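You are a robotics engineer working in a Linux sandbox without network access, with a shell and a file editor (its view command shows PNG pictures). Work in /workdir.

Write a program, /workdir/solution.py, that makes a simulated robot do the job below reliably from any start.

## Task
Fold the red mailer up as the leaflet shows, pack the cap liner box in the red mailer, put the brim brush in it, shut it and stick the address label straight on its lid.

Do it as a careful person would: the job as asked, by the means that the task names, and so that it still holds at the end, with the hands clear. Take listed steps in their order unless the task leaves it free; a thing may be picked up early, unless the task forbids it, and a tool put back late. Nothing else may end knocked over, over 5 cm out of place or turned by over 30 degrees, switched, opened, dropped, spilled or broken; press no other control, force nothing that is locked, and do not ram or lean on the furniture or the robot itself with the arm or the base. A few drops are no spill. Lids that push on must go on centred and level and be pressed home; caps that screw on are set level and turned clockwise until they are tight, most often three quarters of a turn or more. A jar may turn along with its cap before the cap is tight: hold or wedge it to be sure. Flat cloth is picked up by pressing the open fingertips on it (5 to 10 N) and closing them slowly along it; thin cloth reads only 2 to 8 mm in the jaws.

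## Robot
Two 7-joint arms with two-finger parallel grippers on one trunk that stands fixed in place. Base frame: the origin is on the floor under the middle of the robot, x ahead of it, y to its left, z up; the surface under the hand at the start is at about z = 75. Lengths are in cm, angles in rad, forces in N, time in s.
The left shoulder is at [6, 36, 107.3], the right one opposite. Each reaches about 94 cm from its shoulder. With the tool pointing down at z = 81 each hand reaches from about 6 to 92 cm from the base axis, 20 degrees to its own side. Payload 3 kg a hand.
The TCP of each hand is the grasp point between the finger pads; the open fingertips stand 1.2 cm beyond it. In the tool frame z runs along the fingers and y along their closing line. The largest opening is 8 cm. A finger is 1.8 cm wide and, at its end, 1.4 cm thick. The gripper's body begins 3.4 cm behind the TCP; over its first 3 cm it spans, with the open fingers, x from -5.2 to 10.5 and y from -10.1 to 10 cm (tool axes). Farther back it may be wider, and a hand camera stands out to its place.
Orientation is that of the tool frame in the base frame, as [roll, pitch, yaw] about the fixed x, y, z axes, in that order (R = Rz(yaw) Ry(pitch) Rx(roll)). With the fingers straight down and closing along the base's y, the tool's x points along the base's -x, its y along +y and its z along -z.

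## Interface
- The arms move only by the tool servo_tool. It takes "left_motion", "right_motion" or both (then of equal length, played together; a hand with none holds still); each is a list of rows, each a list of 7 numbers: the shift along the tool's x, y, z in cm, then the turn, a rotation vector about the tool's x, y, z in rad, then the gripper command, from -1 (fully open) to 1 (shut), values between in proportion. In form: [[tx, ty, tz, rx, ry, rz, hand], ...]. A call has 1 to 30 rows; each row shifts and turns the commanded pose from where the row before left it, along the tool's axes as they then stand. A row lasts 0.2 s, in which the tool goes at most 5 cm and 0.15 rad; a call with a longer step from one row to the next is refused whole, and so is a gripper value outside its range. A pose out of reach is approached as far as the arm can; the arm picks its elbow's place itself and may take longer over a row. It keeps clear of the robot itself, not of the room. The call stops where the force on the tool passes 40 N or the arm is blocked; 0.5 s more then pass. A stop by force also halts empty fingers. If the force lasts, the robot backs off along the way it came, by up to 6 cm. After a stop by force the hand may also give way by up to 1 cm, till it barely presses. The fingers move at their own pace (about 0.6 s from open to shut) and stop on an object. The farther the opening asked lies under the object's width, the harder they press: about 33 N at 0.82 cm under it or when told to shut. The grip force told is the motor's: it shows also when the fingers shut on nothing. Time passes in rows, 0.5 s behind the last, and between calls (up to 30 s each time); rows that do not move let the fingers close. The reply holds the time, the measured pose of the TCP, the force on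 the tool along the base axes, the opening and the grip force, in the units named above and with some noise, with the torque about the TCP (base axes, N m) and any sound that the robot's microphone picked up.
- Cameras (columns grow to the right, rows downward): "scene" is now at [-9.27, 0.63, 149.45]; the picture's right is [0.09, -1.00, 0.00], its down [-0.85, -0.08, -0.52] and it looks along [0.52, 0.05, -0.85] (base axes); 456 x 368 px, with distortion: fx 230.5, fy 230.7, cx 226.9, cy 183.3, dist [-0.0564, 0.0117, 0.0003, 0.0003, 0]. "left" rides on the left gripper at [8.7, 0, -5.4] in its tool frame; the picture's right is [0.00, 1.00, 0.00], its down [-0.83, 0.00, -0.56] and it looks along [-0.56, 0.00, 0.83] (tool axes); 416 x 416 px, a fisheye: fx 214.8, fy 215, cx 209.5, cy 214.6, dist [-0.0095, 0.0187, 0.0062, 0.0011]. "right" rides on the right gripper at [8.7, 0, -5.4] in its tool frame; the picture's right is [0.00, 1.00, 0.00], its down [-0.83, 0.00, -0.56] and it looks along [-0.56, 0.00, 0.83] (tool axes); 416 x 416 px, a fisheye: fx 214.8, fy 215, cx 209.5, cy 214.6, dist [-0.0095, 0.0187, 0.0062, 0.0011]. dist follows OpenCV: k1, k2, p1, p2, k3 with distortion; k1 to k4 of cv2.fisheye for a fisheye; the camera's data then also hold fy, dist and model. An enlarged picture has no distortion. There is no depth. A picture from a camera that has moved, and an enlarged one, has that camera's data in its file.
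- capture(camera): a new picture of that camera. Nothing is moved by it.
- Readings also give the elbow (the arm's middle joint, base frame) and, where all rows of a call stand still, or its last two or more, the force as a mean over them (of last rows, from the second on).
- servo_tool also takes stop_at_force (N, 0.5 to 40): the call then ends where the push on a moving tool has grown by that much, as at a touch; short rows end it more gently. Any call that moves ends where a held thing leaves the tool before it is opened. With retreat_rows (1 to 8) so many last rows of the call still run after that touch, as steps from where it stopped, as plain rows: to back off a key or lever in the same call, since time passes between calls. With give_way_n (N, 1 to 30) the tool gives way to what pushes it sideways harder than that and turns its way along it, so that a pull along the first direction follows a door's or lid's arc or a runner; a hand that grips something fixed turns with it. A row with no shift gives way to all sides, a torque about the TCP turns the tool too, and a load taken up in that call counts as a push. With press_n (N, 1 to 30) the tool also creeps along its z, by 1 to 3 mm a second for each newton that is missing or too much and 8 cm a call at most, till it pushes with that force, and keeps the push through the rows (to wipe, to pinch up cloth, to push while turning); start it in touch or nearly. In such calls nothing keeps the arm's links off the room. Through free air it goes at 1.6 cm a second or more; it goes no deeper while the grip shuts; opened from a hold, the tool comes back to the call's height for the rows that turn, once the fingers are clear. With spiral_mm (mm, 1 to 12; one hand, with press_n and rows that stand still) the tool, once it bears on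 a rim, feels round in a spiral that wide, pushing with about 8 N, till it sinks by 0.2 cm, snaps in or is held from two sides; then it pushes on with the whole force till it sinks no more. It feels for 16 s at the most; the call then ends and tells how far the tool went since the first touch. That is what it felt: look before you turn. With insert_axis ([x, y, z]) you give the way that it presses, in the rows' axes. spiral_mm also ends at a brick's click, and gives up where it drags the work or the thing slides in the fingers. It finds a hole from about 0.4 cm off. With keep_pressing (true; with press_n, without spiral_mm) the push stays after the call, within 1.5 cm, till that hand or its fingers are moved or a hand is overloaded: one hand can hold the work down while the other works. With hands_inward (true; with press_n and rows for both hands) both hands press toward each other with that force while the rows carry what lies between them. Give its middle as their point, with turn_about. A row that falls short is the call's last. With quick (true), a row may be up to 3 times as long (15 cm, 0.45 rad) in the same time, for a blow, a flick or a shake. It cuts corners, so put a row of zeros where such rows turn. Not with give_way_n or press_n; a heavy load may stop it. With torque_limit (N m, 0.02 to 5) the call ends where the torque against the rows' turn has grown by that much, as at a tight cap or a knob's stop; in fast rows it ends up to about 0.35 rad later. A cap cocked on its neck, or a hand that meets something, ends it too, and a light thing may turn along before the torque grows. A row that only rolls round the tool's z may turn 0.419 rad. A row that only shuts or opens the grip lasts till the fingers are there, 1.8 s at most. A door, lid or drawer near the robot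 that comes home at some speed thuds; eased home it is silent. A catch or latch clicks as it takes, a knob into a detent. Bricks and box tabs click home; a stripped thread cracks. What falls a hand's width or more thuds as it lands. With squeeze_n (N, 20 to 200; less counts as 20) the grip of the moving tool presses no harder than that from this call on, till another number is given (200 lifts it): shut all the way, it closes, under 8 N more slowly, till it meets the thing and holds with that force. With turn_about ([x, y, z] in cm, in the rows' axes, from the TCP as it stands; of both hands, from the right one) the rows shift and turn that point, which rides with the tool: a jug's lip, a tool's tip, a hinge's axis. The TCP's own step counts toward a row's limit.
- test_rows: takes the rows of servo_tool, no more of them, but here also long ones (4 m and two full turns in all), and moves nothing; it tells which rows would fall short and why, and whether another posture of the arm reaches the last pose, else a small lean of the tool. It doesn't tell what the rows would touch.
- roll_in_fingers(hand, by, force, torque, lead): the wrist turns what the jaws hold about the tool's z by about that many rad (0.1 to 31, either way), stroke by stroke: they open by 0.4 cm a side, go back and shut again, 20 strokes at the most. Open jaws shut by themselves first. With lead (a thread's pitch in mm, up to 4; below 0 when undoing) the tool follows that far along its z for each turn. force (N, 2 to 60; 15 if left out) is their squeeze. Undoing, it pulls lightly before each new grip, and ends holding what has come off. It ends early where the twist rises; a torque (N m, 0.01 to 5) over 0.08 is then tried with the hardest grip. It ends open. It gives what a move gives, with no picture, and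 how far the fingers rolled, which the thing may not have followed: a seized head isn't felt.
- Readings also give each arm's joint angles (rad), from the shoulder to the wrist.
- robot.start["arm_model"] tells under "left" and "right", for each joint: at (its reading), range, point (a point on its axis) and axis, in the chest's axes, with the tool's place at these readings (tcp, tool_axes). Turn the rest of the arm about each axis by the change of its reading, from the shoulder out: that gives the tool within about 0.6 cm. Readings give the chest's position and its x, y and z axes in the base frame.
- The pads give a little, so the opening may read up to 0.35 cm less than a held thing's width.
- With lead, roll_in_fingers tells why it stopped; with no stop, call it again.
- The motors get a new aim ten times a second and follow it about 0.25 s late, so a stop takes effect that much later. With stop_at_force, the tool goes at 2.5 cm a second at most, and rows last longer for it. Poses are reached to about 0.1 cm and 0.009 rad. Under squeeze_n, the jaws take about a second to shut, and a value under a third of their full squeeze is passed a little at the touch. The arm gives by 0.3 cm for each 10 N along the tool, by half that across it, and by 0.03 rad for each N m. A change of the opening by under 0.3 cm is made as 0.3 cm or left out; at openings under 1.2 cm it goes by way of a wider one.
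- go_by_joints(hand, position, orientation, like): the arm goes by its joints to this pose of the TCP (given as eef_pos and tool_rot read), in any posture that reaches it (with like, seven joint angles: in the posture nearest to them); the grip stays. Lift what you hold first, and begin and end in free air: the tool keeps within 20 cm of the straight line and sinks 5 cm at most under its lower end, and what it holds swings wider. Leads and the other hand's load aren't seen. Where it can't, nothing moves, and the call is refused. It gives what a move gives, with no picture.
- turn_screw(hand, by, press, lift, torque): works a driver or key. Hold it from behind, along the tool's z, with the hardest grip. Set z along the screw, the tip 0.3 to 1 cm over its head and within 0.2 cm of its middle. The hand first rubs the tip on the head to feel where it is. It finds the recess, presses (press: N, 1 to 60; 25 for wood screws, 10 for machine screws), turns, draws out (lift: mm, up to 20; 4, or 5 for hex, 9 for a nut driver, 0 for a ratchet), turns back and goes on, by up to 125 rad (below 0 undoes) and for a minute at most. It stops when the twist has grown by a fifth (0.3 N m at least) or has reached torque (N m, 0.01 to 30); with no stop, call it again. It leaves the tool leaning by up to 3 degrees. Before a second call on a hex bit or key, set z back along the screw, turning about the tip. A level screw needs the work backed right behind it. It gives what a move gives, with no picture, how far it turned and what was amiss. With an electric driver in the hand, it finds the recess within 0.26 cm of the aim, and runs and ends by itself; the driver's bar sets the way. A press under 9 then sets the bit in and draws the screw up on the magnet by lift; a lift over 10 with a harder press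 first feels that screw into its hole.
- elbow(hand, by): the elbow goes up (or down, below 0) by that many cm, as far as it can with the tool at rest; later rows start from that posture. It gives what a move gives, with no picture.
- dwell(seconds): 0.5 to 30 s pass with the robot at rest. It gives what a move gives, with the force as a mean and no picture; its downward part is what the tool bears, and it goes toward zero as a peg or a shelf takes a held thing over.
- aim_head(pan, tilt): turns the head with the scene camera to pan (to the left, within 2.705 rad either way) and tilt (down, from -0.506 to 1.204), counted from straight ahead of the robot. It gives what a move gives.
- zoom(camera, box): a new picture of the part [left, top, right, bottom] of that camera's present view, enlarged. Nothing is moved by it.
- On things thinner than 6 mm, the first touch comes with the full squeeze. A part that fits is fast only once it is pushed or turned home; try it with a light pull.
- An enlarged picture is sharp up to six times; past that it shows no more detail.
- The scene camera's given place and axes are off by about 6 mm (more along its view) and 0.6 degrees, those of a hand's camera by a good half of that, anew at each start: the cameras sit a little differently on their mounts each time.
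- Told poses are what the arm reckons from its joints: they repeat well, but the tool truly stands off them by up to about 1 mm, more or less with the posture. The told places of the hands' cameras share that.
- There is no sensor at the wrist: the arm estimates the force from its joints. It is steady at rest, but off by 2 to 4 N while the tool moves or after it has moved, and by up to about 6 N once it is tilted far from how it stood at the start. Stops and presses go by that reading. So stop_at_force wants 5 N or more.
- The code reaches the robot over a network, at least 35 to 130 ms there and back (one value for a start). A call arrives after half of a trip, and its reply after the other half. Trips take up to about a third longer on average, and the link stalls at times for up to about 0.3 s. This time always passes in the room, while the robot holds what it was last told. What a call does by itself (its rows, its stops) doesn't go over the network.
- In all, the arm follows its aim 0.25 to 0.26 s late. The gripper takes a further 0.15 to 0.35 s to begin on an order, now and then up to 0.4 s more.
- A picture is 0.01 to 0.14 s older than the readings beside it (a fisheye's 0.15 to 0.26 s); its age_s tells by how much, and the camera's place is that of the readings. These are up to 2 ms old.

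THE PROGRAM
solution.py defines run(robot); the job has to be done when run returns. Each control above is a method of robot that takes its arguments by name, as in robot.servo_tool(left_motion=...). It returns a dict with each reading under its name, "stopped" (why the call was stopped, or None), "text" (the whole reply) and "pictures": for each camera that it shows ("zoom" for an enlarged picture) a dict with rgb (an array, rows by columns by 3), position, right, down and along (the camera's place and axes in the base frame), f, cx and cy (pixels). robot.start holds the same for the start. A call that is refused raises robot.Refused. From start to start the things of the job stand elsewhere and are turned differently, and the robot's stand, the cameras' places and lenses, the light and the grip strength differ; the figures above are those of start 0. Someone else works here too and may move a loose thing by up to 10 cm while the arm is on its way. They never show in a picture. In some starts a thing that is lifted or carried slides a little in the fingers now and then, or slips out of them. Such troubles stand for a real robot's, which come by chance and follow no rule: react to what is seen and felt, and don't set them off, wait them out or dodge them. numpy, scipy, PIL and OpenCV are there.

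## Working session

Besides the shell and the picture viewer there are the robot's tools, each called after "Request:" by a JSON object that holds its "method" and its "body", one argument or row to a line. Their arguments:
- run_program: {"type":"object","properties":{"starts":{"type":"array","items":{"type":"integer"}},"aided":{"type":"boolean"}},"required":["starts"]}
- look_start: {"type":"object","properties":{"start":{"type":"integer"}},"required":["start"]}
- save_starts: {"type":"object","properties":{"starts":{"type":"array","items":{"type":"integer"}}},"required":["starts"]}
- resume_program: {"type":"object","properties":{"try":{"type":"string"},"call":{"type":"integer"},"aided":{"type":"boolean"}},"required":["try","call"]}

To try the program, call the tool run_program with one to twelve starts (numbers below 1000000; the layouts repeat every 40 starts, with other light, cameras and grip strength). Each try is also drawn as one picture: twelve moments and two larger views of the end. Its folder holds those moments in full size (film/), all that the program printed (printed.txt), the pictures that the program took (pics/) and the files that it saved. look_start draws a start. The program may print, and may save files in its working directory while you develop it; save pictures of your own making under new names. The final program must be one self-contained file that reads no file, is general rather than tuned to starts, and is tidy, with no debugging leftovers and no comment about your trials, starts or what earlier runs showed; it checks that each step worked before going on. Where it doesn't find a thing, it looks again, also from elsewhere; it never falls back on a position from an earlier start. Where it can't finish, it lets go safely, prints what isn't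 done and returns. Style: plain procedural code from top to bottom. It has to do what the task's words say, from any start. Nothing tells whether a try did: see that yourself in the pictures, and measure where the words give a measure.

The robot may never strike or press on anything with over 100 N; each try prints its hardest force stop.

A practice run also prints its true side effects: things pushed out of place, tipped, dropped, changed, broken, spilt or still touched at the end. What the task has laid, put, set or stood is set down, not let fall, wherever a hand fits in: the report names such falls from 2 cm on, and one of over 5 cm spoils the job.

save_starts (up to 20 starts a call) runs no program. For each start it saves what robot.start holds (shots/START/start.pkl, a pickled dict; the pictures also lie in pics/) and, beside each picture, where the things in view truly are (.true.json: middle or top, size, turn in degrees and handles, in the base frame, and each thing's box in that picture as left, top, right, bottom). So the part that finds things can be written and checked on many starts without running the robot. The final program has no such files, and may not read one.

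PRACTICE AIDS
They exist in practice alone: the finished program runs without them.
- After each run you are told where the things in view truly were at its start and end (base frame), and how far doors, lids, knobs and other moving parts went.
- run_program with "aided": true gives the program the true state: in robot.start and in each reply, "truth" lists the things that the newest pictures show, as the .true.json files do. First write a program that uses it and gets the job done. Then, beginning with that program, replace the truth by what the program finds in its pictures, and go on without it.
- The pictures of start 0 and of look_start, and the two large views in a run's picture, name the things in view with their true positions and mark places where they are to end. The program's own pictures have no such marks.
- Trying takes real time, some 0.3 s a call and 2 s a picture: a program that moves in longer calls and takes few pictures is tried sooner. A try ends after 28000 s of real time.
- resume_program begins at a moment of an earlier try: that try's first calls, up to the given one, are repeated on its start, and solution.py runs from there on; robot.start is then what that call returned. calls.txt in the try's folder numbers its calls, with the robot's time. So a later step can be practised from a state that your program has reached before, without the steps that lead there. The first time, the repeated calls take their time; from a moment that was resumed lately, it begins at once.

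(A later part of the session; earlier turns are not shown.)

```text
truly, parts that move: red mailer back wall turns from 90 (shut) to 0 (open) degrees: -0 at the start, -0 to 152.9 on the way, 91.2 at the end; red mailer left outer wall turns from 90 (shut) to 0 (open) degrees: -0 at the start, -0 to 90.4 on the way, 89.6 at the end; red mailer left back ear turns from 90 (shut) to 0 (open) degrees: 0 at the start, -43 to 148.6 on the way, 89.4 at the end; red mailer left wall top turns from 90 (shut) to 0 (open) degrees: -0 at the start, -0 to 97.2 on the way, 83.7 at the end; red mailer front wall turns from 90 (shut) to 0 (open) degrees: 0 at the start, 0 to 146.4 on the way, 89.2 at the end; red mailer left front ear turns from 90 (shut) to 0 (open) degrees: -0 at the start, -22.5 to 150.8 on the way, 89.4 at the end; red mailer lid turns from 90 (shut) to 0 (open) degrees: -0 at the start, -77.3 to 91.5 on the way, 91.5 at the end; red mailer left lid wing turns from 90 (shut) to 0 (open) degrees: 0 at the start, -0.1 to 157.9 on the way, 91.5 at the end
The mailer is folded, packed, shut and labelled.

start 227: the program ran to its end; ended at 733 s after 447 calls; force stops 0; side effects: none; picture: runs/107_start227/film.png
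truly, at the start (base frame, cm): red mailer middle [57.8, 26.4, 75.1], turned -100.0 degrees; cap liner box middle [56.2, -4.7, 76.6], turned -83.0 degrees; red mailer inside top [58.2, 26.4, 75.3], turned -100.0 degrees; brim brush middle [48.7, -5.6, 76.7], turned -83.0 degrees; address label middle [67.1, -3.3, 83.3], turned -83.0 degrees; red mailer left front ear middle [51.9, 37.8, 75.1], turned to -0.0 degrees (shut 90.0, open 0.0); red mailer front wall middle [50.0, 27.8, 75.1], turned to 0.0 degrees (shut 90.0, open 0.0); red mailer left outer wall middle [59.8, 37.7, 75.1], turned to -0.0 degrees (shut 90.0, open 0.0); red mailer left wall top middle [60.4, 41.0, 75.1], turned to -0.0 degrees (shut 90.0, open 0.0); red mailer left inner wall middle [60.9, 44.2, 75.1], turned to -0.0 degrees (shut 90.0, open 0.0); parcel board middle [61.6, -4.0, 75.4], turned -83.0 degrees; red mailer left back ear middle [67.2, 35.1, 75.1], turned to 0.0 degrees (shut 90.0, open 0.0); red mailer back wall middle [65.7, 25.1, 75.1], turned to -0.0 degrees (shut 90.0, open 0.0); red mailer right front ear middle [48.4, 17.8, 75.1], turned to -0.0 degrees (shut 90.0, open 0.0); label feeder middle [71.2, -2.8, 79.5], turned -83.0 degrees; red mailer right outer wall middle [55.8, 15.2, 75.1], turned to -0.0 degrees (shut 90.0, open 0.0)
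truly, at the end (base frame, cm): address label middle [50.8, 27.2, 81.2], turned -89.0 degrees; red mailer left wall top middle [50.6, 37.9, 81.3], turned to 90.3 degrees (shut 90.0, open 0.0); red mailer right wall top middle [50.8, 21.9, 81.2], turned to 94.8 degrees (shut 90.0, open 0.0); red mailer left outer wall middle [50.6, 38.3, 78.2], turned to 89.5 degrees (shut 90.0, open 0.0); red mailer right outer wall middle [50.8, 21.6, 78.2], turned to 89.6 degrees (shut 90.0, open 0.0); red mailer left inner wall middle [50.6, 37.6, 78.3], turned to 89.0 degrees (shut 90.0, open 0.0); red mailer right lid wing middle [50.9, 22.8, 78.8], turned to 91.9 degrees (shut 90.0, open 0.0); red mailer right inner wall middle [50.8, 22.3, 78.2], turned to 84.6 degrees (shut 90.0, open 0.0); red mailer lid middle [50.7, 29.9, 81.0], turned to 91.5 degrees (shut 90.0, open 0.0); red mailer front wall middle [45.7, 29.9, 78.2], turned to 89.2 degrees (shut 90.0, open 0.0); red mailer tuck flap middle [46.0, 29.9, 78.1], turned to 88.1 degrees (shut 90.0, open 0.0); red mailer back wall middle [55.5, 30.0, 78.2], turned to 91.3 degrees (shut 90.0, open 0.0); parcel board middle [61.6, -4.0, 75.4], turned -83.0 degrees; label feeder middle [71.2, -2.8, 79.5], turned -83.0 degrees; box lid middle [76.3, 65.8, 85.0], turned -88.0 degrees; baseball cap middle [77.2, 66.4, 79.9], its own corners [[62.3, 72.9, 76.5], [63.3, 58.0, 76.3], [84.3, 58.8, 76.5], [90.0, 75.7, 81.2]], 68% lying open
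truly, parts that move: red mailer left front ear turns from 90 (shut) to 0 (open) degrees: -0 at the start, -22.5 to 152.3 on the way, 89.4 at the end; red mailer front wall turns from 90 (shut) to 0 (open) degrees: 0 at the start, 0 to 146.4 on the way, 89.2 at the end; red mailer left outer wall turns from 90 (shut) to 0 (open) degrees: -0 at the start, -0 to 90.4 on the way, 89.5 at the end; red mailer left wall top turns from 90 (shut) to 0 (open) degrees: -0 at the start, -0 to 97.8 on the way, 90.3 at the end; red mailer left inner wall turns from 90 (shut) to 0 (open) degrees: -0 at the start, -0 to 109.3 on the way, 89 at the end; red mailer left back ear turns from 90 (shut) to 0 (open) degrees: 0 at the start, -48 to 147.7 on the way, 89.4 at the end; red mailer back wall turns from 90 (shut) to 0 (open) degrees: -0 at the start, -0 to 154.3 on the way, 91.3 at the end; red mailer right front ear turns from 90 (shut) to 0 (open) degrees: -0 at the start, -22.5 to 152.4 on the way, 89.4 at the end
The mailer is folded, packed, shut and labelled.

start 228: the program ran to its end; ended at 797 s after 500 calls; force stops 0; side effects: none; picture: runs/107_start228/film.png
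truly, at the start (base frame, cm): red mailer middle [44.8, 5.6, 75.1], turned -79.0 degrees; cap liner box middle [50.5, -28.0, 76.6], turned -94.0 degrees; red mailer inside top [45.2, 5.6, 75.3], turned -79.0 degrees; brim brush middle [43.0, -27.4, 76.7], turned -94.0 degrees; address label middle [61.5, -28.8, 83.3], turned -94.0 degrees; red mailer tuck flap middle [67.5, 10.1, 75.1], turned to -0.0 degrees (shut 90.0, open 0.0); red mailer lid middle [60.2, 8.7, 75.1], turned to -0.0 degrees (shut 90.0, open 0.0); red mailer left lid wing middle [58.3, 17.9, 75.1], turned to 0.0 degrees (shut 90.0, open 0.0); red mailer right lid wing middle [62.1, -0.6, 75.1], turned to 0.0 degrees (shut 90.0, open 0.0); mailer leaflet middle [89.3, -3.7, 88.3], turned -90.0 degrees; red mailer back wall middle [52.6, 7.1, 75.1], turned to -0.0 degrees (shut 90.0, open 0.0); red mailer left back ear middle [50.4, 17.0, 75.1], turned to 0.0 degrees (shut 90.0, open 0.0); parcel board middle [56.0, -28.4, 75.4], turned -94.0 degrees; red mailer right back ear middle [54.5, -2.8, 75.1], turned to 0.0 degrees (shut 90.0, open 0.0); label feeder middle [65.5, -29.1, 79.5], turned -94.0 degrees; box lid middle [71.3, 45.8, 85.0], turned -88.0 degrees
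truly, at the end (base frame, cm): red mailer middle [50.9, 7.2, 75.2], turned -91.0 degrees; address label middle [51.0, 4.6, 81.2], turned -90.0 degrees; red mailer right wall top middle [50.9, -0.9, 81.2], turned to 94.8 degrees (shut 90.0, open 0.0); red mailer left wall top middle [51.0, 15.2, 81.3], turned to 89.8 degrees (shut 90.0, open 0.0); red mailer right outer wall middle [50.8, -1.2, 78.2], turned to 89.6 degrees (shut 90.0, open 0.0); red mailer left outer wall middle [51.0, 15.5, 78.2], turned to 89.5 degrees (shut 90.0, open 0.0); red mailer right lid wing middle [51.0, 0.0, 78.8], turned to 91.1 degrees (shut 90.0, open 0.0); red mailer right inner wall middle [50.9, -0.5, 78.2], turned to 84.5 degrees (shut 90.0, open 0.0); red mailer left inner wall middle [51.0, 14.8, 78.3], turned to 89.5 degrees (shut 90.0, open 0.0); red mailer lid middle [51.0, 7.2, 81.0], turned to 91.5 degrees (shut 90.0, open 0.0); red mailer front wall middle [46.0, 7.2, 78.2], turned to 89.2 degrees (shut 90.0, open 0.0); red mailer tuck flap middle [46.3, 7.2, 78.1], turned to 88.1 degrees (shut 90.0, open 0.0); red mailer back wall middle [55.8, 7.1, 78.2], turned to 91.2 degrees (shut 90.0, open 0.0); parcel board middle [55.9, -28.4, 75.4], turned -94.0 degrees; label feeder middle [65.5, -29.1, 79.5], turned -94.0 degrees; box lid middle [71.3, 45.8, 85.0], turned -88.0 degrees
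truly, parts that move: red mailer tuck flap turns from 90 (shut) to 0 (open) degrees: -0 at the start, -1.2 to 114.3 on the way, 88.1 at the end; red mailer lid turns from 90 (shut) to 0 (open) degrees: -0 at the start, -76.2 to 91.5 on the way, 91.5 at the end; red mailer left lid wing turns from 90 (shut) to 0 (open) degrees: 0 at the start, -0.1 to 156.4 on the way, 90.8 at the end; red mailer right lid wing turns from 90 (shut) to 0 (open) degrees: 0 at the start, 0 to 157 on the way, 91.1 at the end; red mailer back wall turns from 90 (shut) to 0 (open) degrees: -0 at the start, -0 to 154 on the way, 91.2 at the end; red mailer left back ear turns from 90 (shut) to 0 (open) degrees: 0 at the start, -46.7 to 146.2 on the way, 89.4 at the end; red mailer right back ear turns from 90 (shut) to 0 (open) degrees: 0 at the start, -46.7 to 141.5 on the way, 89.4 at the end; red mailer left wall top turns from 90 (shut) to 0 (open) degrees: -0 at the start, -0 to 97.5 on the way, 89.8 at the end
Setback in trying to roll the left wall over its ears: a hand could not go its way.
The left hand is held up: a hand could not go its way.
The mailer is folded, packed, shut and labelled.

start 229: the program ran to its end; ended at 725 s after 446 calls; force stops 0; side effects: none; picture: runs/107_start229/film.png
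truly, at the start (base frame, cm): red mailer middle [56.1, 30.8, 75.1], turned -79.0 degrees; cap liner box middle [55.4, -5.0, 76.6], turned -79.0 degrees; red mailer inside top [56.5, 30.9, 75.3], turned -79.0 degrees; brim brush middle [48.1, -6.5, 76.7], turned -79.0 degrees; address label middle [66.3, -2.9, 83.3], turned -79.0 degrees; red mailer left outer wall middle [54.0, 42.0, 75.1], turned to -0.0 degrees (shut 90.0, open 0.0); red mailer left front ear middle [46.6, 39.4, 75.1], turned to -0.0 degrees (shut 90.0, open 0.0); red mailer front wall middle [48.3, 29.4, 75.1], turned to 0.0 degrees (shut 90.0, open 0.0); red mailer left wall top middle [53.4, 45.4, 75.1], turned to -0.0 degrees (shut 90.0, open 0.0); red mailer left back ear middle [61.9, 42.2, 75.1], turned to 0.0 degrees (shut 90.0, open 0.0); red mailer back wall middle [63.9, 32.3, 75.1], turned to -0.0 degrees (shut 90.0, open 0.0); red mailer left inner wall middle [52.8, 48.6, 75.1], turned to -0.0 degrees (shut 90.0, open 0.0); red mailer right front ear middle [50.3, 19.4, 75.1], turned to -0.0 degrees (shut 90.0, open 0.0); red mailer right outer wall middle [58.2, 19.6, 75.1], turned to -0.0 degrees (shut 90.0, open 0.0); red mailer right back ear middle [65.6, 22.3, 75.1], turned to 0.0 degrees (shut 90.0, open 0.0); red mailer left lid wing middle [69.9, 43.0, 75.1], turned to 0.0 degrees (shut 90.0, open 0.0)
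truly, at the end (base frame, cm): address label middle [50.6, 27.2, 81.2], turned -88.0 degrees; red mailer left wall top middle [50.0, 37.9, 81.3], turned to 89.0 degrees (shut 90.0, open 0.0); red mailer right wall top middle [50.4, 21.9, 81.2], turned to 94.7 degrees (shut 90.0, open 0.0); red mailer left outer wall middle [50.0, 38.3, 78.2], turned to 89.5 degrees (shut 90.0, open 0.0); red mailer left inner wall middle [50.0, 37.6, 78.3], turned to 90.3 degrees (shut 90.0, open 0.0); red mailer right outer wall middle [50.4, 21.6, 78.2], turned to 89.6 degrees (shut 90.0, open 0.0); red mailer right lid wing middle [50.5, 22.8, 78.8], turned to 91.5 degrees (shut 90.0, open 0.0); red mailer right inner wall middle [50.4, 22.3, 78.2], turned to 84.6 degrees (shut 90.0, open 0.0); red mailer lid middle [50.2, 29.9, 81.0], turned to 91.5 degrees (shut 90.0, open 0.0); red mailer front wall middle [45.3, 29.8, 78.2], turned to 89.2 degrees (shut 90.0, open 0.0); red mailer tuck flap middle [45.6, 29.8, 78.1], turned to 88.1 degrees (shut 90.0, open 0.0); red mailer back wall middle [55.0, 30.0, 78.2], turned to 91.2 degrees (shut 90.0, open 0.0); parcel board middle [61.1, -3.8, 75.4], turned -79.0 degrees; label feeder middle [70.5, -2.0, 79.5], turned -79.0 degrees; box lid middle [76.3, 65.8, 85.0], turned -88.0 degrees; baseball cap middle [77.2, 66.4, 79.9], its own corners [[62.3, 73.0, 76.5], [63.3, 58.0, 76.3], [84.3, 58.8, 76.5], [90.0, 75.7, 81.2]], 68% lying open
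truly, parts that move: red mailer left outer wall turns from 90 (shut) to 0 (open) degrees: -0 at the start, -0 to 90.4 on the way, 89.5 at the end; red mailer left front ear turns from 90 (shut) to 0 (open) degrees: -0 at the start, -23.8 to 152.2 on the way, 89.4 at the end; red mailer front wall turns from 90 (shut) to 0 (open) degrees: 0 at the start, 0 to 146.9 on the way, 89.2 at the end; red mailer left wall top turns from 90 (shut) to 0 (open) degrees: -0 at the start, -0 to 97 on the way, 89 at the end; red mailer left back ear turns from 90 (shut) to 0 (open) degrees: 0 at the start, -47.1 to 147.6 on the way, 89.4 at the end; red mailer back wall turns from 90 (shut) to 0 (open) degrees: -0 at the start, -0 to 154.1 on the way, 91.2 at the end; red mailer left inner wall turns from 90 (shut) to 0 (open) degrees: -0 at the start, -0 to 109 on the way, 90.3 at the end; red mailer right front ear turns from 90 (shut) to 0 (open) degrees: -0 at the start, -23.8 to 151.7 on the way, 89.4 at the end
The mailer is folded, packed, shut and labelled.

start 230: the program ran to its end; ended at 773 s after 470 calls; force stops 0; side effects: none; picture: runs/107_start230/film.png
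truly, at the start (base frame, cm): red mailer middle [56.1, 10.9, 75.1], turned -75.0 degrees; cap liner box middle [53.2, -22.1, 76.6], turned -80.0 degrees; red mailer inside top [56.5, 11.0, 75.3], turned -75.0 degrees; brim brush middle [45.8, -23.3, 76.7], turned -80.0 degrees; address label middle [64.1, -20.2, 83.3], turned -80.0 degrees; red mailer left outer wall middle [53.2, 21.9, 75.1], turned to -0.0 degrees (shut 90.0, open 0.0); red mailer left back ear middle [61.0, 22.7, 75.1], turned to 0.0 degrees (shut 90.0, open 0.0); red mailer left wall top middle [52.3, 25.2, 75.1], turned to -0.0 degrees (shut 90.0, open 0.0); parcel board middle [58.6, -21.2, 75.4], turned -80.0 degrees; red mailer left front ear middle [45.9, 18.7, 75.1], turned to -0.0 degrees (shut 90.0, open 0.0); red mailer left inner wall middle [51.4, 28.3, 75.1], turned to -0.0 degrees (shut 90.0, open 0.0); red mailer back wall middle [63.8, 12.9, 75.1], turned to -0.0 degrees (shut 90.0, open 0.0); red mailer front wall middle [48.4, 8.8, 75.1], turned to 0.0 degrees (shut 90.0, open 0.0); label feeder middle [68.1, -19.6, 79.5], turned -80.0 degrees; red mailer left lid wing middle [68.9, 24.0, 75.1], turned to 0.0 degrees (shut 90.0, open 0.0); red mailer lid middle [71.3, 14.9, 75.1], turned to -0.0 degrees (shut 90.0, open 0.0)
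truly, at the end (base frame, cm): red mailer middle [51.3, 12.3, 75.2], turned -89.0 degrees; address label middle [51.0, 9.7, 81.2], turned -89.0 degrees; red mailer left wall top middle [51.2, 20.3, 81.3], turned to 89.6 degrees (shut 90.0, open 0.0); red mailer right wall top middle [51.3, 4.3, 81.2], turned to 94.8 degrees (shut 90.0, open 0.0); red mailer right front ear middle [48.5, 4.3, 78.1], turned to 89.4 degrees (shut 90.0, open 0.0); red mailer right outer wall middle [51.3, 4.0, 78.2], turned to 89.6 degrees (shut 90.0, open 0.0); red mailer left outer wall middle [51.2, 20.7, 78.2], turned to 89.5 degrees (shut 90.0, open 0.0); red mailer right lid wing middle [51.5, 5.2, 78.8], turned to 90.8 degrees (shut 90.0, open 0.0); red mailer left inner wall middle [51.2, 20.0, 78.3], turned to 89.7 degrees (shut 90.0, open 0.0); red mailer right inner wall middle [51.3, 4.7, 78.2], turned to 84.5 degrees (shut 90.0, open 0.0); red mailer lid middle [51.3, 12.3, 81.0], turned to 91.5 degrees (shut 90.0, open 0.0); red mailer front wall middle [46.3, 12.3, 78.2], turned to 89.3 degrees (shut 90.0, open 0.0); red mailer tuck flap middle [46.6, 12.3, 78.1], turned to 88.1 degrees (shut 90.0, open 0.0); red mailer back wall middle [56.1, 12.4, 78.2], turned to 91.1 degrees (shut 90.0, open 0.0); parcel board middle [58.6, -21.1, 75.4], turned -81.0 degrees; label feeder middle [68.1, -19.6, 79.5], turned -81.0 degrees
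truly, parts that move: red mailer left outer wall turns from 90 (shut) to 0 (open) degrees: -0 at the start, -0 to 90.4 on the way, 89.5 at the end; red mailer left back ear turns from 90 (shut) to 0 (open) degrees: 0 at the start, -43.9 to 149.1 on the way, 89.4 at the end; red mailer left wall top turns from 90 (shut) to 0 (open) degrees: -0 at the start, -0.3 to 96.9 on the way, 89.6 at the end; red mailer left front ear turns from 90 (shut) to 0 (open) degrees: -0 at the start, -18.1 to 148.6 on the way, 89.4 at the end; red mailer left inner wall turns from 90 (shut) to 0 (open) degrees: -0 at the start, -0 to 109 on the way, 89.7 at the end; red mailer back wall turns from 90 (shut) to 0 (open) degrees: -0 at the start, -0 to 153.2 on the way, 91.1 at the end; red mailer front wall turns from 90 (shut) to 0 (open) degrees: 0 at the start, 0 to 144.7 on the way, 89.3 at the end; red mailer left lid wing turns from 90 (shut) to 0 (open) degrees: 0 at the start, -0.1 to 158.2 on the way, 91.9 at the end
The mailer is folded, packed, shut and labelled.

start 231: the program ran to its end; ended at 690 s after 444 calls; force stops 0; side effects: none; picture: runs/107_start231/film.png
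truly, at the start (base frame, cm): red mailer middle [47.6, 28.2, 75.1], turned -74.0 degrees; cap liner box middle [49.5, -9.0, 76.6], turned -88.0 degrees; red mailer inside top [48.0, 28.3, 75.3], turned -74.0 degrees; brim brush middle [42.0, -9.2, 76.7], turned -88.0 degrees; address label middle [60.6, -8.7, 83.3], turned -88.0 degrees; label feeder middle [64.6, -8.6, 79.5], turned -88.0 degrees; parcel board middle [55.0, -8.9, 75.4], turned -88.0 degrees; red mailer left outer wall middle [44.4, 39.1, 75.1], turned to -0.0 degrees (shut 90.0, open 0.0); red mailer left front ear middle [37.3, 35.7, 75.1], turned to -0.0 degrees (shut 90.0, open 0.0); red mailer front wall middle [40.1, 25.9, 75.1], turned to 0.0 degrees (shut 90.0, open 0.0); red mailer left wall top middle [43.4, 42.3, 75.1], turned to -0.0 degrees (shut 90.0, open 0.0); red mailer left back ear middle [52.2, 40.1, 75.1], turned to 0.0 degrees (shut 90.0, open 0.0); red mailer back wall middle [55.3, 30.4, 75.1], turned to -0.0 degrees (shut 90.0, open 0.0); cap brush middle [65.9, -27.8, 76.6], turned -62.0 degrees; red mailer left inner wall middle [42.5, 45.5, 75.1], turned to -0.0 degrees (shut 90.0, open 0.0); red mailer right front ear middle [43.0, 16.2, 75.1], turned to -0.0 degrees (shut 90.0, open 0.0)
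truly, at the end (base frame, cm): address label middle [50.8, 22.5, 81.2], turned -90.0 degrees; red mailer left wall top middle [50.9, 33.2, 81.3], turned to 90.0 degrees (shut 90.0, open 0.0); red mailer right wall top middle [50.9, 17.2, 81.2], turned to 94.8 degrees (shut 90.0, open 0.0); red mailer left outer wall middle [50.9, 33.6, 78.2], turned to 89.5 degrees (shut 90.0, open 0.0); red mailer left lid wing middle [51.0, 32.3, 78.8], turned to 91.6 degrees (shut 90.0, open 0.0); red mailer right outer wall middle [50.9, 16.9, 78.2], turned to 89.6 degrees (shut 90.0, open 0.0); red mailer left inner wall middle [50.9, 32.8, 78.3], turned to 89.3 degrees (shut 90.0, open 0.0); red mailer right lid wing middle [51.1, 18.1, 78.8], turned to 91.3 degrees (shut 90.0, open 0.0); red mailer right inner wall middle [50.9, 17.6, 78.2], turned to 84.5 degrees (shut 90.0, open 0.0); red mailer lid middle [50.9, 25.2, 81.0], turned to 91.5 degrees (shut 90.0, open 0.0); red mailer front wall middle [46.0, 25.2, 78.2], turned to 89.2 degrees (shut 90.0, open 0.0); red mailer tuck flap middle [46.3, 25.2, 78.1], turned to 88.1 degrees (shut 90.0, open 0.0); parcel board middle [55.0, -8.9, 75.4], turned -88.0 degrees; red mailer back wall middle [55.7, 25.2, 78.2], turned to 91.3 degrees (shut 90.0, open 0.0); label feeder middle [64.6, -8.6, 79.5], turned -88.0 degrees; box lid middle [71.3, 65.8, 85.0], turned -88.0 degrees
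truly, parts that move: red mailer left outer wall turns from 90 (shut) to 0 (open) degrees: -0 at the start, -0 to 90.4 on the way, 89.5 at the end; red mailer left front ear turns from 90 (shut) to 0 (open) degrees: -0 at the start, -22 to 152.8 on the way, 89.4 at the end; red mailer front wall turns from 90 (shut) to 0 (open) degrees: 0 at the start, 0 to 146.2 on the way, 89.2 at the end; red mailer left wall top turns from 90 (shut) to 0 (open) degrees: -0 at the start, -0 to 97.6 on the way, 90 at the end; red mailer left back ear turns from 90 (shut) to 0 (open) degrees: 0 at the start, -43.4 to 148.1 on the way, 89.4 at the end; red mailer back wall turns from 90 (shut) to 0 (open) degrees: -0 at the start, -0 to 153 on the way, 91.3 at the end; red mailer left inner wall turns from 90 (shut) to 0 (open) degrees: -0 at the start, -0 to 109.9 on the way, 89.3 at the end; red mailer right front ear turns from 90 (shut) to 0 (open) degrees: -0 at the start, -22 to 152 on the way, 89.4 at the end
The mailer is folded, packed, shut and labelled.

start 232: the program ran to its end; ended at 798 s after 513 calls; force stops 0; side effects: none; picture: runs/107_start232/film.png
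truly, at the start (base frame, cm): red mailer middle [57.0, 14.2, 75.1], turned -156.0 degrees; cap liner box middle [56.9, -22.0, 76.6], turned -72.0 degrees; red mailer inside top [57.2, 13.8, 75.3], turned -156.0 degrees; brim brush middle [49.8, -24.3, 76.7], turned -72.0 degrees; address label middle [67.4, -18.7, 83.3], turned -72.0 degrees; red mailer left outer wall middle [67.4, 18.9, 75.1], turned to -0.0 degrees (shut 90.0, open 0.0); red mailer left front ear middle [63.1, 25.4, 75.1], turned to -0.0 degrees (shut 90.0, open 0.0); red mailer front wall middle [53.8, 21.4, 75.1], turned to 0.0 degrees (shut 90.0, open 0.0); red mailer left wall top middle [70.5, 20.2, 75.1], turned to -0.0 degrees (shut 90.0, open 0.0); red mailer left back ear middle [69.5, 11.2, 75.1], turned to 0.0 degrees (shut 90.0, open 0.0); red mailer back wall middle [60.3, 6.9, 75.1], turned to -0.0 degrees (shut 90.0, open 0.0); red mailer left inner wall middle [73.5, 21.6, 75.1], turned to -0.0 degrees (shut 90.0, open 0.0); red mailer right front ear middle [44.6, 17.1, 75.1], turned to -0.0 degrees (shut 90.0, open 0.0); red mailer right outer wall middle [46.7, 9.5, 75.1], turned to -0.0 degrees (shut 90.0, open 0.0); red mailer left lid wing middle [72.1, 3.7, 75.1], turned to 0.0 degrees (shut 90.0, open 0.0); red mailer lid middle [63.5, -0.2, 75.1], turned to -0.0 degrees (shut 90.0, open 0.0)
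truly, at the end (base frame, cm): address label middle [51.0, 10.7, 81.2], turned -89.0 degrees; red mailer left wall top middle [50.9, 21.4, 81.3], turned to 89.4 degrees (shut 90.0, open 0.0); red mailer right wall top middle [51.1, 5.3, 81.2], turned to 94.7 degrees (shut 90.0, open 0.0); red mailer right front ear middle [48.3, 5.3, 78.1], turned to 89.4 degrees (shut 90.0, open 0.0); red mailer left outer wall middle [50.9, 21.7, 78.2], turned to 89.5 degrees (shut 90.0, open 0.0); red mailer right outer wall middle [51.1, 5.0, 78.2], turned to 89.6 degrees (shut 90.0, open 0.0); red mailer right lid wing middle [51.2, 6.2, 78.8], turned to 90.8 degrees (shut 90.0, open 0.0); red mailer left inner wall middle [50.9, 21.0, 78.3], turned to 89.9 degrees (shut 90.0, open 0.0); red mailer right inner wall middle [51.1, 5.7, 78.2], turned to 84.6 degrees (shut 90.0, open 0.0); red mailer lid middle [51.0, 13.3, 81.0], turned to 91.5 degrees (shut 90.0, open 0.0); red mailer front wall middle [46.1, 13.3, 78.2], turned to 89.2 degrees (shut 90.0, open 0.0); red mailer tuck flap middle [46.4, 13.3, 78.1], turned to 88.1 degrees (shut 90.0, open 0.0); red mailer back wall middle [55.8, 13.4, 78.2], turned to 91.2 degrees (shut 90.0, open 0.0); parcel board middle [62.1, -20.4, 75.4], turned -72.0 degrees; label feeder middle [71.2, -17.4, 79.5], turned -72.0 degrees; box lid middle [76.3, 50.8, 85.0], turned -88.0 degrees
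truly, parts that move: red mailer left outer wall turns from 90 (shut) to 0 (open) degrees: -0 at the start, -0 to 90.4 on the way, 89.5 at the end; red mailer left front ear turns from 90 (shut) to 0 (open) degrees: -0 at the start, -23.2 to 153.2 on the way, 89.4 at the end; red mailer front wall turns from 90 (shut) to 0 (open) degrees: 0 at the start, -0.1 to 146.6 on the way, 89.2 at the end; red mailer left wall top turns from 90 (shut) to 0 (open) degrees: -0 at the start, -0 to 96.3 on the way, 89.4 at the end; red mailer left back ear turns from 90 (shut) to 0 (open) degrees: 0 at the start, -45.4 to 146.8 on the way, 89.4 at the end; red mailer back wall turns from 90 (shut) to 0 (open) degrees: -0 at the start, -0.2 to 153.6 on the way, 91.2 at the end; red mailer left inner wall turns from 90 (shut) to 0 (open) degrees: -0 at the start, -0 to 109.4 on the way, 89.9 at the end; red mailer right front ear turns from 90 (shut) to 0 (open) degrees: -0 at the start, -23.2 to 153.5 on the way, 89.4 at the end
Setback in trying to put the brim brush in: the brush has been moved.
The mailer is folded, packed, shut and labelled.

start 233: the program ran to its end; ended at 720 s after 427 calls; force stops 0; side effects: none; picture: runs/107_start233/film.png
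truly, at the start (base frame, cm): red mailer middle [63.9, 7.2, 75.1], turned -70.0 degrees; cap liner box middle [68.6, -24.7, 76.6], turned -94.0 degrees; red mailer inside top [64.3, 7.3, 75.3], turned -70.0 degrees; brim brush middle [61.2, -24.3, 76.7], turned -94.0 degrees; address label middle [79.7, -25.5, 83.3], turned -94.0 degrees; red mailer left front ear middle [53.1, 14.0, 75.1], turned to -0.0 degrees (shut 90.0, open 0.0); red mailer front wall middle [56.5, 4.4, 75.1], turned to 0.0 degrees (shut 90.0, open 0.0); red mailer left outer wall middle [60.0, 17.9, 75.1], turned to -0.0 degrees (shut 90.0, open 0.0); red mailer left wall top middle [58.8, 21.0, 75.1], turned to -0.0 degrees (shut 90.0, open 0.0); red mailer left inner wall middle [57.7, 24.1, 75.1], turned to -0.0 degrees (shut 90.0, open 0.0); red mailer left back ear middle [67.8, 19.4, 75.1], turned to 0.0 degrees (shut 90.0, open 0.0); red mailer right front ear middle [60.1, -5.0, 75.1], turned to -0.0 degrees (shut 90.0, open 0.0); red mailer back wall middle [71.4, 9.9, 75.1], turned to -0.0 degrees (shut 90.0, open 0.0); red mailer right outer wall middle [67.8, -3.5, 75.1], turned to -0.0 degrees (shut 90.0, open 0.0); red mailer right wall top middle [69.0, -6.7, 75.1], turned to -0.0 degrees (shut 90.0, open 0.0); red mailer left lid wing middle [75.4, 21.4, 75.1], turned to 0.0 degrees (shut 90.0, open 0.0)
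truly, at the end (base frame, cm): red mailer middle [57.0, 12.7, 75.1], turned -77.0 degrees; address label middle [57.7, 10.3, 81.2], turned -77.0 degrees; red mailer left wall top middle [55.2, 20.6, 81.3], turned to 82.6 degrees (shut 90.0, open 0.0); red mailer right wall top middle [58.8, 4.9, 81.2], turned to 94.7 degrees (shut 90.0, open 0.0); red mailer left outer wall middle [55.1, 20.9, 78.2], turned to 89.6 degrees (shut 90.0, open 0.0); red mailer right outer wall middle [58.9, 4.6, 78.2], turned to 89.6 degrees (shut 90.0, open 0.0); red mailer right lid wing middle [58.7, 5.8, 78.8], turned to 92.4 degrees (shut 90.0, open 0.0); red mailer left inner wall middle [55.3, 20.2, 78.4], turned to 96.7 degrees (shut 90.0, open 0.0); red mailer right inner wall middle [58.7, 5.3, 78.2], turned to 84.6 degrees (shut 90.0, open 0.0); red mailer lid middle [57.0, 12.7, 81.0], turned to 91.5 degrees (shut 90.0, open 0.0); red mailer front wall middle [52.2, 11.6, 78.2], turned to 89.2 degrees (shut 90.0, open 0.0); red mailer tuck flap middle [52.5, 11.7, 78.1], turned to 88.1 degrees (shut 90.0, open 0.0); red mailer back wall middle [61.7, 13.8, 78.2], turned to 91.2 degrees (shut 90.0, open 0.0); parcel board middle [74.2, -25.1, 75.4], turned -94.0 degrees; label feeder middle [83.8, -25.7, 79.5], turned -94.0 degrees; box lid middle [86.3, 45.8, 85.0], turned -88.0 degrees
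truly, parts that move: red mailer left front ear turns from 90 (shut) to 0 (open) degrees: -0 at the start, -23.8 to 150.7 on the way, 89.4 at the end; red mailer front wall turns from 90 (shut) to 0 (open) degrees: 0 at the start, 0 to 146.9 on the way, 89.2 at the end; red mailer left outer wall turns from 90 (shut) to 0 (open) degrees: -0 at the start, -0 to 90.4 on the way, 89.6 at the end; red mailer left wall top turns from 90 (shut) to 0 (open) degrees: -0 at the start, -0 to 97.4 on the way, 82.6 at the end; red mailer left inner wall turns from 90 (shut) to 0 (open) degrees: -0 at the start, -0 to 110.8 on the way, 96.7 at the end; red mailer left back ear turns from 90 (shut) to 0 (open) degrees: 0 at the start, -38.9 to 150 on the way, 89.4 at the end; red mailer right front ear turns from 90 (shut) to 0 (open) degrees: -0 at the start, -23.8 to 149.4 on the way, 89.4 at the end; red mailer back wall turns from 90 (shut) to 0 (open) degrees: -0 at the start, -0 to 151.7 on the way, 91.2 at the end
The mailer is folded, packed, shut and labelled.

start 234: the program ran to its end; ended at 733 s after 442 calls; force stops 0; side effects: none; picture: runs/107_start234/film.png
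truly, at the start (base frame, cm): red mailer middle [62.6, 24.1, 75.1], turned -105.0 degrees; cap liner box middle [65.5, -11.7, 76.6], turned -85.0 degrees; red mailer inside top [62.9, 24.0, 75.3], turned -105.0 degrees; brim brush middle [58.0, -12.3, 76.7], turned -85.0 degrees; address label middle [76.5, -10.7, 83.3], turned -85.0 degrees; parcel board middle [71.0, -11.2, 75.4], turned -85.0 degrees; label feeder middle [80.5, -10.3, 79.5], turned -85.0 degrees; red mailer left front ear middle [57.6, 35.9, 75.1], turned to -0.0 degrees (shut 90.0, open 0.0); red mailer left outer wall middle [65.5, 35.2, 75.1], turned to -0.0 degrees (shut 90.0, open 0.0); red mailer left wall top middle [66.4, 38.4, 75.1], turned to -0.0 degrees (shut 90.0, open 0.0); red mailer left inner wall middle [67.2, 41.6, 75.1], turned to -0.0 degrees (shut 90.0, open 0.0); red mailer front wall middle [54.9, 26.2, 75.1], turned to 0.0 degrees (shut 90.0, open 0.0); red mailer left back ear middle [72.7, 31.9, 75.1], turned to 0.0 degrees (shut 90.0, open 0.0); red mailer right inner wall middle [57.9, 6.7, 75.1], turned to -0.0 degrees (shut 90.0, open 0.0); red mailer back wall middle [70.3, 22.1, 75.1], turned to -0.0 degrees (shut 90.0, open 0.0); red mailer right wall top middle [58.7, 9.9, 75.1], turned to -0.0 degrees (shut 90.0, open 0.0)
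truly, at the end (base frame, cm): address label middle [57.6, 20.2, 81.2], turned -90.0 degrees; red mailer right wall top middle [57.4, 14.8, 81.2], turned to 94.7 degrees (shut 90.0, open 0.0); red mailer left wall top middle [57.5, 30.9, 81.3], turned to 90.3 degrees (shut 90.0, open 0.0); red mailer right outer wall middle [57.4, 14.5, 78.2], turned to 89.6 degrees (shut 90.0, open 0.0); red mailer left outer wall middle [57.5, 31.2, 78.2], turned to 89.5 degrees (shut 90.0, open 0.0); red mailer right lid wing middle [57.6, 15.7, 78.8], turned to 91.8 degrees (shut 90.0, open 0.0); red mailer left lid wing middle [57.6, 30.0, 78.8], turned to 91.3 degrees (shut 90.0, open 0.0); red mailer left inner wall middle [57.5, 30.5, 78.3], turned to 89.0 degrees (shut 90.0, open 0.0); red mailer right inner wall middle [57.4, 15.2, 78.2], turned to 84.6 degrees (shut 90.0, open 0.0); red mailer lid middle [57.5, 22.8, 81.0], turned to 91.5 degrees (shut 90.0, open 0.0); red mailer front wall middle [52.5, 22.8, 78.2], turned to 89.2 degrees (shut 90.0, open 0.0); red mailer tuck flap middle [52.8, 22.8, 78.1], turned to 88.1 degrees (shut 90.0, open 0.0); red mailer back wall middle [62.3, 22.8, 78.2], turned to 91.2 degrees (shut 90.0, open 0.0); parcel board middle [71.0, -11.2, 75.4], turned -85.0 degrees; label feeder middle [80.5, -10.3, 79.5], turned -85.0 degrees; box lid middle [86.3, 60.8, 85.0], turned -88.0 degrees
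truly, parts that move: red mailer left front ear turns from 90 (shut) to 0 (open) degrees: -0 at the start, -21.9 to 152.5 on the way, 89.4 at the end; red mailer left outer wall turns from 90 (shut) to 0 (open) degrees: -0 at the start, -0 to 90.4 on the way, 89.5 at the end; red mailer left wall top turns from 90 (shut) to 0 (open) degrees: -0 at the start, -0 to 96.8 on the way, 90.3 at the end; red mailer left inner wall turns from 90 (shut) to 0 (open) degrees: -0 at the start, -0 to 109.3 on the way, 89 at the end; red mailer front wall turns from 90 (shut) to 0 (open) degrees: 0 at the start, -0.1 to 146.2 on the way, 89.2 at the end; red mailer left back ear turns from 90 (shut) to 0 (open) degrees: 0 at the start, -40.9 to 148.4 on the way, 89.4 at the end; red mailer right inner wall turns from 90 (shut) to 0 (open) degrees: -0 at the start, -0 to 109.9 on the way, 84.6 at the end; red mailer back wall turns from 90 (shut) to 0 (open) degrees: -0 at the start, -1.3 to 152.3 on the way, 91.2 at the end
The mailer is folded, packed, shut and labelled.

start 235: the program ran to its end; ended at 767 s after 473 calls; force stops 0; side effects: none; picture: runs/107_start235/film.png
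truly, at the start (base frame, cm): red mailer middle [62.6, 17.8, 75.1], turned -126.0 degrees; cap liner box middle [57.7, -15.9, 76.6], turned -89.0 degrees; red mailer inside top [63.0, 17.6, 75.3], turned -126.0 degrees; brim brush middle [50.2, -15.9, 76.7], turned -89.0 degrees; address label middle [68.7, -15.8, 83.3], turned -89.0 degrees; red mailer left front ear middle [62.2, 30.6, 75.1], turned to -0.0 degrees (shut 90.0, open 0.0); red mailer left outer wall middle [69.3, 27.1, 75.1], turned to -0.0 degrees (shut 90.0, open 0.0); red mailer front wall middle [56.2, 22.4, 75.1], turned to 0.0 degrees (shut 90.0, open 0.0); red mailer left wall top middle [71.2, 29.8, 75.1], turned to -0.0 degrees (shut 90.0, open 0.0); red mailer left inner wall middle [73.2, 32.5, 75.1], turned to -0.0 degrees (shut 90.0, open 0.0); red mailer left back ear middle [74.9, 21.5, 75.1], turned to 0.0 degrees (shut 90.0, open 0.0); red mailer back wall middle [69.1, 13.2, 75.1], turned to -0.0 degrees (shut 90.0, open 0.0); label feeder middle [72.7, -15.7, 79.5], turned -89.0 degrees; red mailer right front ear middle [50.4, 14.1, 75.1], turned to -0.0 degrees (shut 90.0, open 0.0); box lid middle [81.3, 50.8, 85.0], turned -88.0 degrees; parcel board middle [63.1, -15.8, 75.4], turned -89.0 degrees
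truly, at the end (base frame, cm): address label middle [51.5, 15.6, 81.2], turned -89.0 degrees; red mailer left wall top middle [51.3, 26.4, 81.3], turned to 85.6 degrees (shut 90.0, open 0.0); red mailer right wall top middle [51.6, 10.4, 81.2], turned to 94.5 degrees (shut 90.0, open 0.0); red mailer right front ear middle [48.8, 10.4, 78.1], turned to 89.4 degrees (shut 90.0, open 0.0); red mailer left outer wall middle [51.3, 26.8, 78.2], turned to 89.6 degrees (shut 90.0, open 0.0); red mailer right outer wall middle [51.6, 10.1, 78.2], turned to 89.6 degrees (shut 90.0, open 0.0); red mailer left inner wall middle [51.3, 26.1, 78.3], turned to 93.7 degrees (shut 90.0, open 0.0); red mailer right lid wing middle [51.8, 11.3, 78.8], turned to 91.0 degrees (shut 90.0, open 0.0); red mailer right inner wall middle [51.6, 10.8, 78.2], turned to 84.8 degrees (shut 90.0, open 0.0); red mailer lid middle [51.5, 18.4, 81.0], turned to 91.5 degrees (shut 90.0, open 0.0); red mailer front wall middle [46.5, 18.3, 78.2], turned to 89.2 degrees (shut 90.0, open 0.0); red mailer tuck flap middle [46.8, 18.3, 78.1], turned to 88.1 degrees (shut 90.0, open 0.0); red mailer back wall middle [56.3, 18.5, 78.2], turned to 91.2 degrees (shut 90.0, open 0.0); parcel board middle [63.2, -15.8, 75.4], turned -89.0 degrees; label feeder middle [72.8, -15.7, 79.5], turned -89.0 degrees; box lid middle [81.3, 50.8, 85.0], turned -88.0 degrees
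truly, parts that move: red mailer left front ear turns from 90 (shut) to 0 (open) degrees: -0 at the start, -22.2 to 153.5 on the way, 89.4 at the end; red mailer left outer wall turns from 90 (shut) to 0 (open) degrees: -0 at the start, -0 to 90.4 on the way, 89.6 at the end; red mailer front wall turns from 90 (shut) to 0 (open) degrees: 0 at the start, -0.1 to 146.3 on the way, 89.2 at the end; red mailer left wall top turns from 90 (shut) to 0 (open) degrees: -0 at the start, -0 to 97.7 on the way, 85.6 at the end; red mailer left inner wall turns from 90 (shut) to 0 (open) degrees: -0 at the start, -0 to 109.9 on the way, 93.7 at the end; red mailer left back ear turns from 90 (shut) to 0 (open) degrees: 0 at the start, -48.5 to 147.5 on the way, 89.4 at the end; red mailer back wall turns from 90 (shut) to 0 (open) degrees: -0 at the start, -0 to 154.5 on the way, 91.2 at the end; red mailer right front ear turns from 90 (shut) to 0 (open) degrees: -0 at the start, -22.2 to 151.8 on the way, 89.4 at the end
The mailer is folded, packed, shut and labelled.
```

```bash
cd /workdir; python dev/sheet.py 107; tail -62 runs/107_start224/calls.txt | cut -c1-200; ls runs/107_start224/pics | grep png | tail -22
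```

```text
409 677.6 s servo_tool
410 680.4 s servo_tool
411 682.6 s servo_tool
412 684.0 s servo_tool
413 686.1 s servo_tool
414 687.9 s servo_tool
415 690.4 s servo_tool
416 697.1 s servo_tool
417 698.2 s dwell
418 698.3 s capture
419 698.5 s capture
420 698.6 s zoom
421 700.1 s dwell
422 700.2 s capture
423 700.4 s capture
424 700.5 s zoom
425 703.4 s servo_tool
426 705.6 s servo_tool
427 706.7 s dwell
428 706.8 s capture
429 707.0 s zoom
430 711.7 s servo_tool
431 714.9 s go_by_joints
432 716.9 s servo_tool
433 718.1 s dwell
434 718.2 s capture
435 721.3 s servo_tool
436 722.9 s servo_tool
437 724.0 s servo_tool
438 726.8 s servo_tool
439 728.6 s servo_tool
440 729.8 s dwell
441 729.9 s capture
442 730.0 s zoom
443 733.7 s servo_tool
444 734.9 s dwell
445 735.0 s capture
446 735.1 s capture
447 735.3 s zoom
448 737.0 s servo_tool
449 739.5 s servo_tool
450 740.7 s dwell
451 740.8 s capture
452 745.0 s servo_tool
453 747.2 s servo_tool
454 748.8 s servo_tool
455 750.3 s servo_tool
456 753.0 s servo_tool
457 754.2 s servo_tool
458 755.4 s servo_tool
459 757.9 s servo_tool
460 760.3 s servo_tool
461 762.8 s servo_tool
462 765.2 s servo_tool
463 767.7 s servo_tool
464 770.1 s servo_tool
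465 771.7 s servo_tool
466 774.2 s servo_tool
467 775.5 s dwell
468 775.7 s capture
469 775.8 s capture
470 776.0 s zoom
445_zoom.png
448_left.png
449_right.png
450_zoom.png
466_left.png
467_right.png
468_zoom.png
470_left.png
471_right.png
472_zoom.png
476_right.png
477_zoom.png
482_right.png
490_right.png
491_zoom.png
494_left.png
495_right.png
496_zoom.png
500_left.png
518_left.png
519_right.png
520_zoom.png
```

View /workdir/dev/sheet.png

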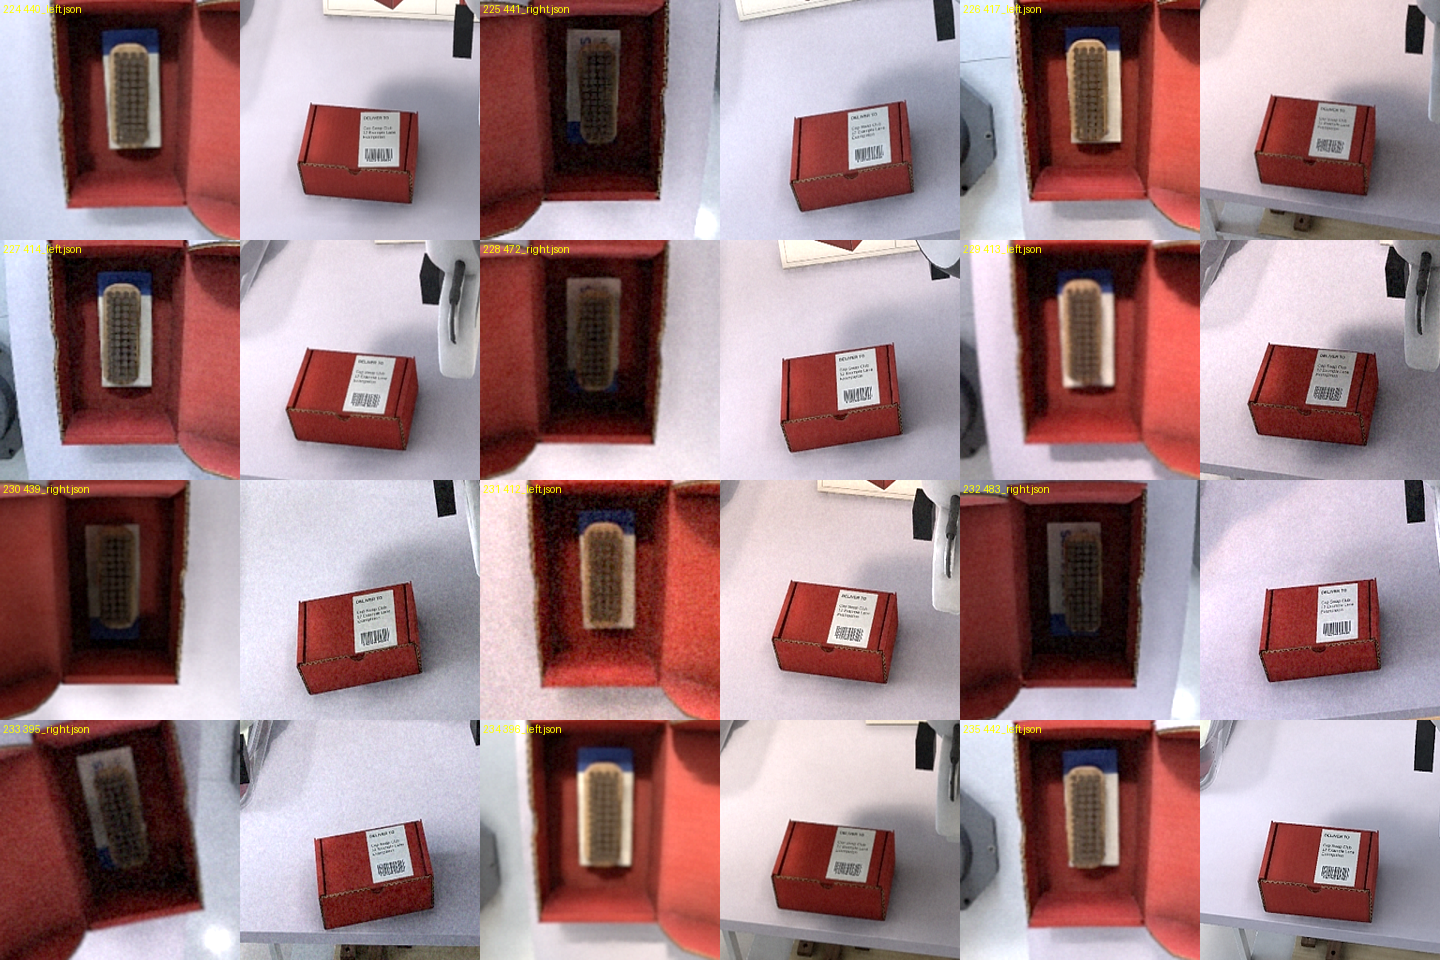

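```bash
cd /workdir; cat dev/t204.py | head -50; grep -n "LABEL_CORNER" -B1 -A3 src/b_*.py; grep -n "^def match" -A48 src/b_*.py
```

```text
from rp import *
import json
def pv(f):
    p=json.load(open(f+'.json')); p['rgb']=cv2.imread(f+'.png')[...,::-1].copy()
    F=g['pose'](p['position'],np.column_stack([p[k] for k in('right','down','along')]))
    cam=g['pose']([8.7,0,-5.4],np.array([[0,1,0],[-.828,0,-.561],[-.561,0,.828]]).T)
    S.update(at={'right':F@np.linalg.inv(cam),'left':g['pose']([50,80,130])},width={'left':8,'right':8},elbow={'left':np.array([0,60,140.]),'right':np.array([0,-36,140.])})
    return g['prepare']('right',p)
S['correction']={c:np.eye(4) for c in('left','right','scene')}
g['say']=print; g['found']=lambda *a:None
V=[pv(f'../runs/099_start204/pics/{n}_right') for n in(386,390,395)]
S['feeder']=g['level'](63.6,-12.3,-90,83.3); print(g['find_label'](V,3,20),S['feeder'][:3,3],g['yaw_of'](S['feeder']))
for v,r in zip(V,(12,20,20)):
    S['liner']=g['level'](52.6,-13,-90,77.5); S['size']={}
    t=time.time(); print(g['find']('liner',v,r),S['liner'][:3,3],g['yaw_of'](S['liner']),time.time()-t)
src/b_find.py-25-LABEL = ((6, 8.5, 0), block(6, 8.5, 0, 0, WHITE) + block(4.2, 1.9, 0, 0, BARS, y=-2.45))
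src/b_find.py:26:LABEL_CORNER = ((4, 4, 0), block(6, 8.5, 0, 0, WHITE, x=1.5, y=-2.75))  # the far left one
src/b_find.py-27-LABEL_ON_FEEDER = (LABEL[0], block(12, 11.8, 0.5, 7.5, FEEDER, y=4) + block(10, 0.8, 0.1, 0.1, BARS, y=-1.5) + LABEL[1])
src/b_find.py-28-
src/b_find.py-29-
src/b_find.py:62:def match(views, lie, ground, near, reach, turn):
src/b_find.py-63-    """The best pose of a thing's top in the plane of the pose near, within reach and turn of it, and its likeness."""
src/b_find.py-64-    views = [dict(view, frame=np.linalg.inv(near) @ view["frame"]) for view in views]
src/b_find.py-65-    guesses, coarse = [(0, np.zeros(3), 0)], max(lie[0][1] / 6, 0.8)
src/b_find.py-66-    for step, twist, pitch, kept in ((coarse, 10, coarse, 8), (0.4, 4, 0.6, 1), (0.12, 1.5, 0.25, 1), (0.04, 0.5, 0.2, 1)):
src/b_find.py-67-        steps, turns = (size * np.arange(-(span // size), span // size + 1) for span, size in ((reach, step), (turn, twist)))
src/b_find.py-68-        trials = []
src/b_find.py-69-        for _, place, yaw in guesses:
src/b_find.py-70-            places = place + np.array([(x, y, 0) for x in steps for y in steps])
src/b_find.py-71-            for angle in yaw + turns:
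src/b_find.py-72-                scores = likeness(views, lie, ground, places, angle, pitch)
src/b_find.py-73-                trials.append((scores.max(), places[scores.argmax()], angle))
src/b_find.py-74-        guesses, reach, turn = sorted(trials, key=lambda trial: -trial[0])[:kept], 1.1 * step, 0.9 * twist
src/b_find.py-75-    score, place, yaw = guesses[0]
src/b_find.py-76-    return near @ pose(place, spin([0, 0, 1], yaw)), score
src/b_find.py-77-
src/b_find.py-78-
src/b_find.py-79-def on_board(T):
src/b_find.py-80-    return (np.abs(apply(np.linalg.inv(S["feeder"] @ pose([0, -5.5, 0])), T[:3, 3])[:2]) < (7.5, 16.5)).all()
src/b_find.py-81-
src/b_find.py-82-
src/b_find.py-83-def without_neighbours(view):
src/b_find.py-84-    """The view with the mailer left out, and with the feeder and its label counting for little."""
src/b_find.py-85-    red = cv2.dilate(cv2.erode(view["red"], np.ones((3, 3))), np.ones((11, 11)))
src/b_find.py-86-    feeder = np.zeros_like(red)
src/b_find.py-87-    for x, ys, zs in ((6, (-1.9, 9.9), (-7.5, 0)), (3, (-4.25, 4.25), (0, 0.4))):
src/b_find.py-88-        pixels = project(view, apply(S["feeder"], list(product(np.linspace(-x, x, 5), ys, zs))))
src/b_find.py-89-        cv2.fillConvexPoly(feeder, cv2.convexHull(np.int32(pixels.clip(-2000, 2000))), 0.7)
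src/b_find.py-90-    return dict(view, blind=np.maximum.reduce([view["blind"], red, feeder]))
src/b_find.py-91-
src/b_find.py-92-
src/b_find.py-93-def find(name, view, reach, turn=180):
src/b_find.py-94-    """Finds the liner box or the brush near where it was, however it lies, on the board or on the table."""
src/b_find.py-95-    near, best, view = S[name], (0, None, None), without_neighbours(view)
src/b_find.py-96-    for board in (on_board(near), not on_board(near)):
src/b_find.py-97-        for size, layers in LIES[name]:
src/b_find.py-98-            if best[0] < 0.78:
src/b_find.py-99-                guess = level(*near[:2, 3], yaw_of(near), TABLE + 0.8 * board + size[2])
src/b_find.py-100-                T, score = match([view], (size, layers), BOARD if board else TABLETOP, guess, reach, turn)
src/b_find.py-101-                say("   match", name, board, size, round(score, 2), on_board(T))  #dev
src/b_find.py-102-                if score > best[0] and on_board(T) == board:
src/b_find.py-103-                    best = (score, T, size)
src/b_find.py-104-    found(name, *best[:2])  #dev
src/b_find.py-105-    if best[0] > 0.63:
src/b_find.py-106-        S[name], S["size"][name] = best[1:]
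src/b_find.py-107-    return best[0] > 0.63
src/b_find.py-108-
src/b_find.py-109-
src/b_find.py-110-def still_there(name, view, if_unseen):
```

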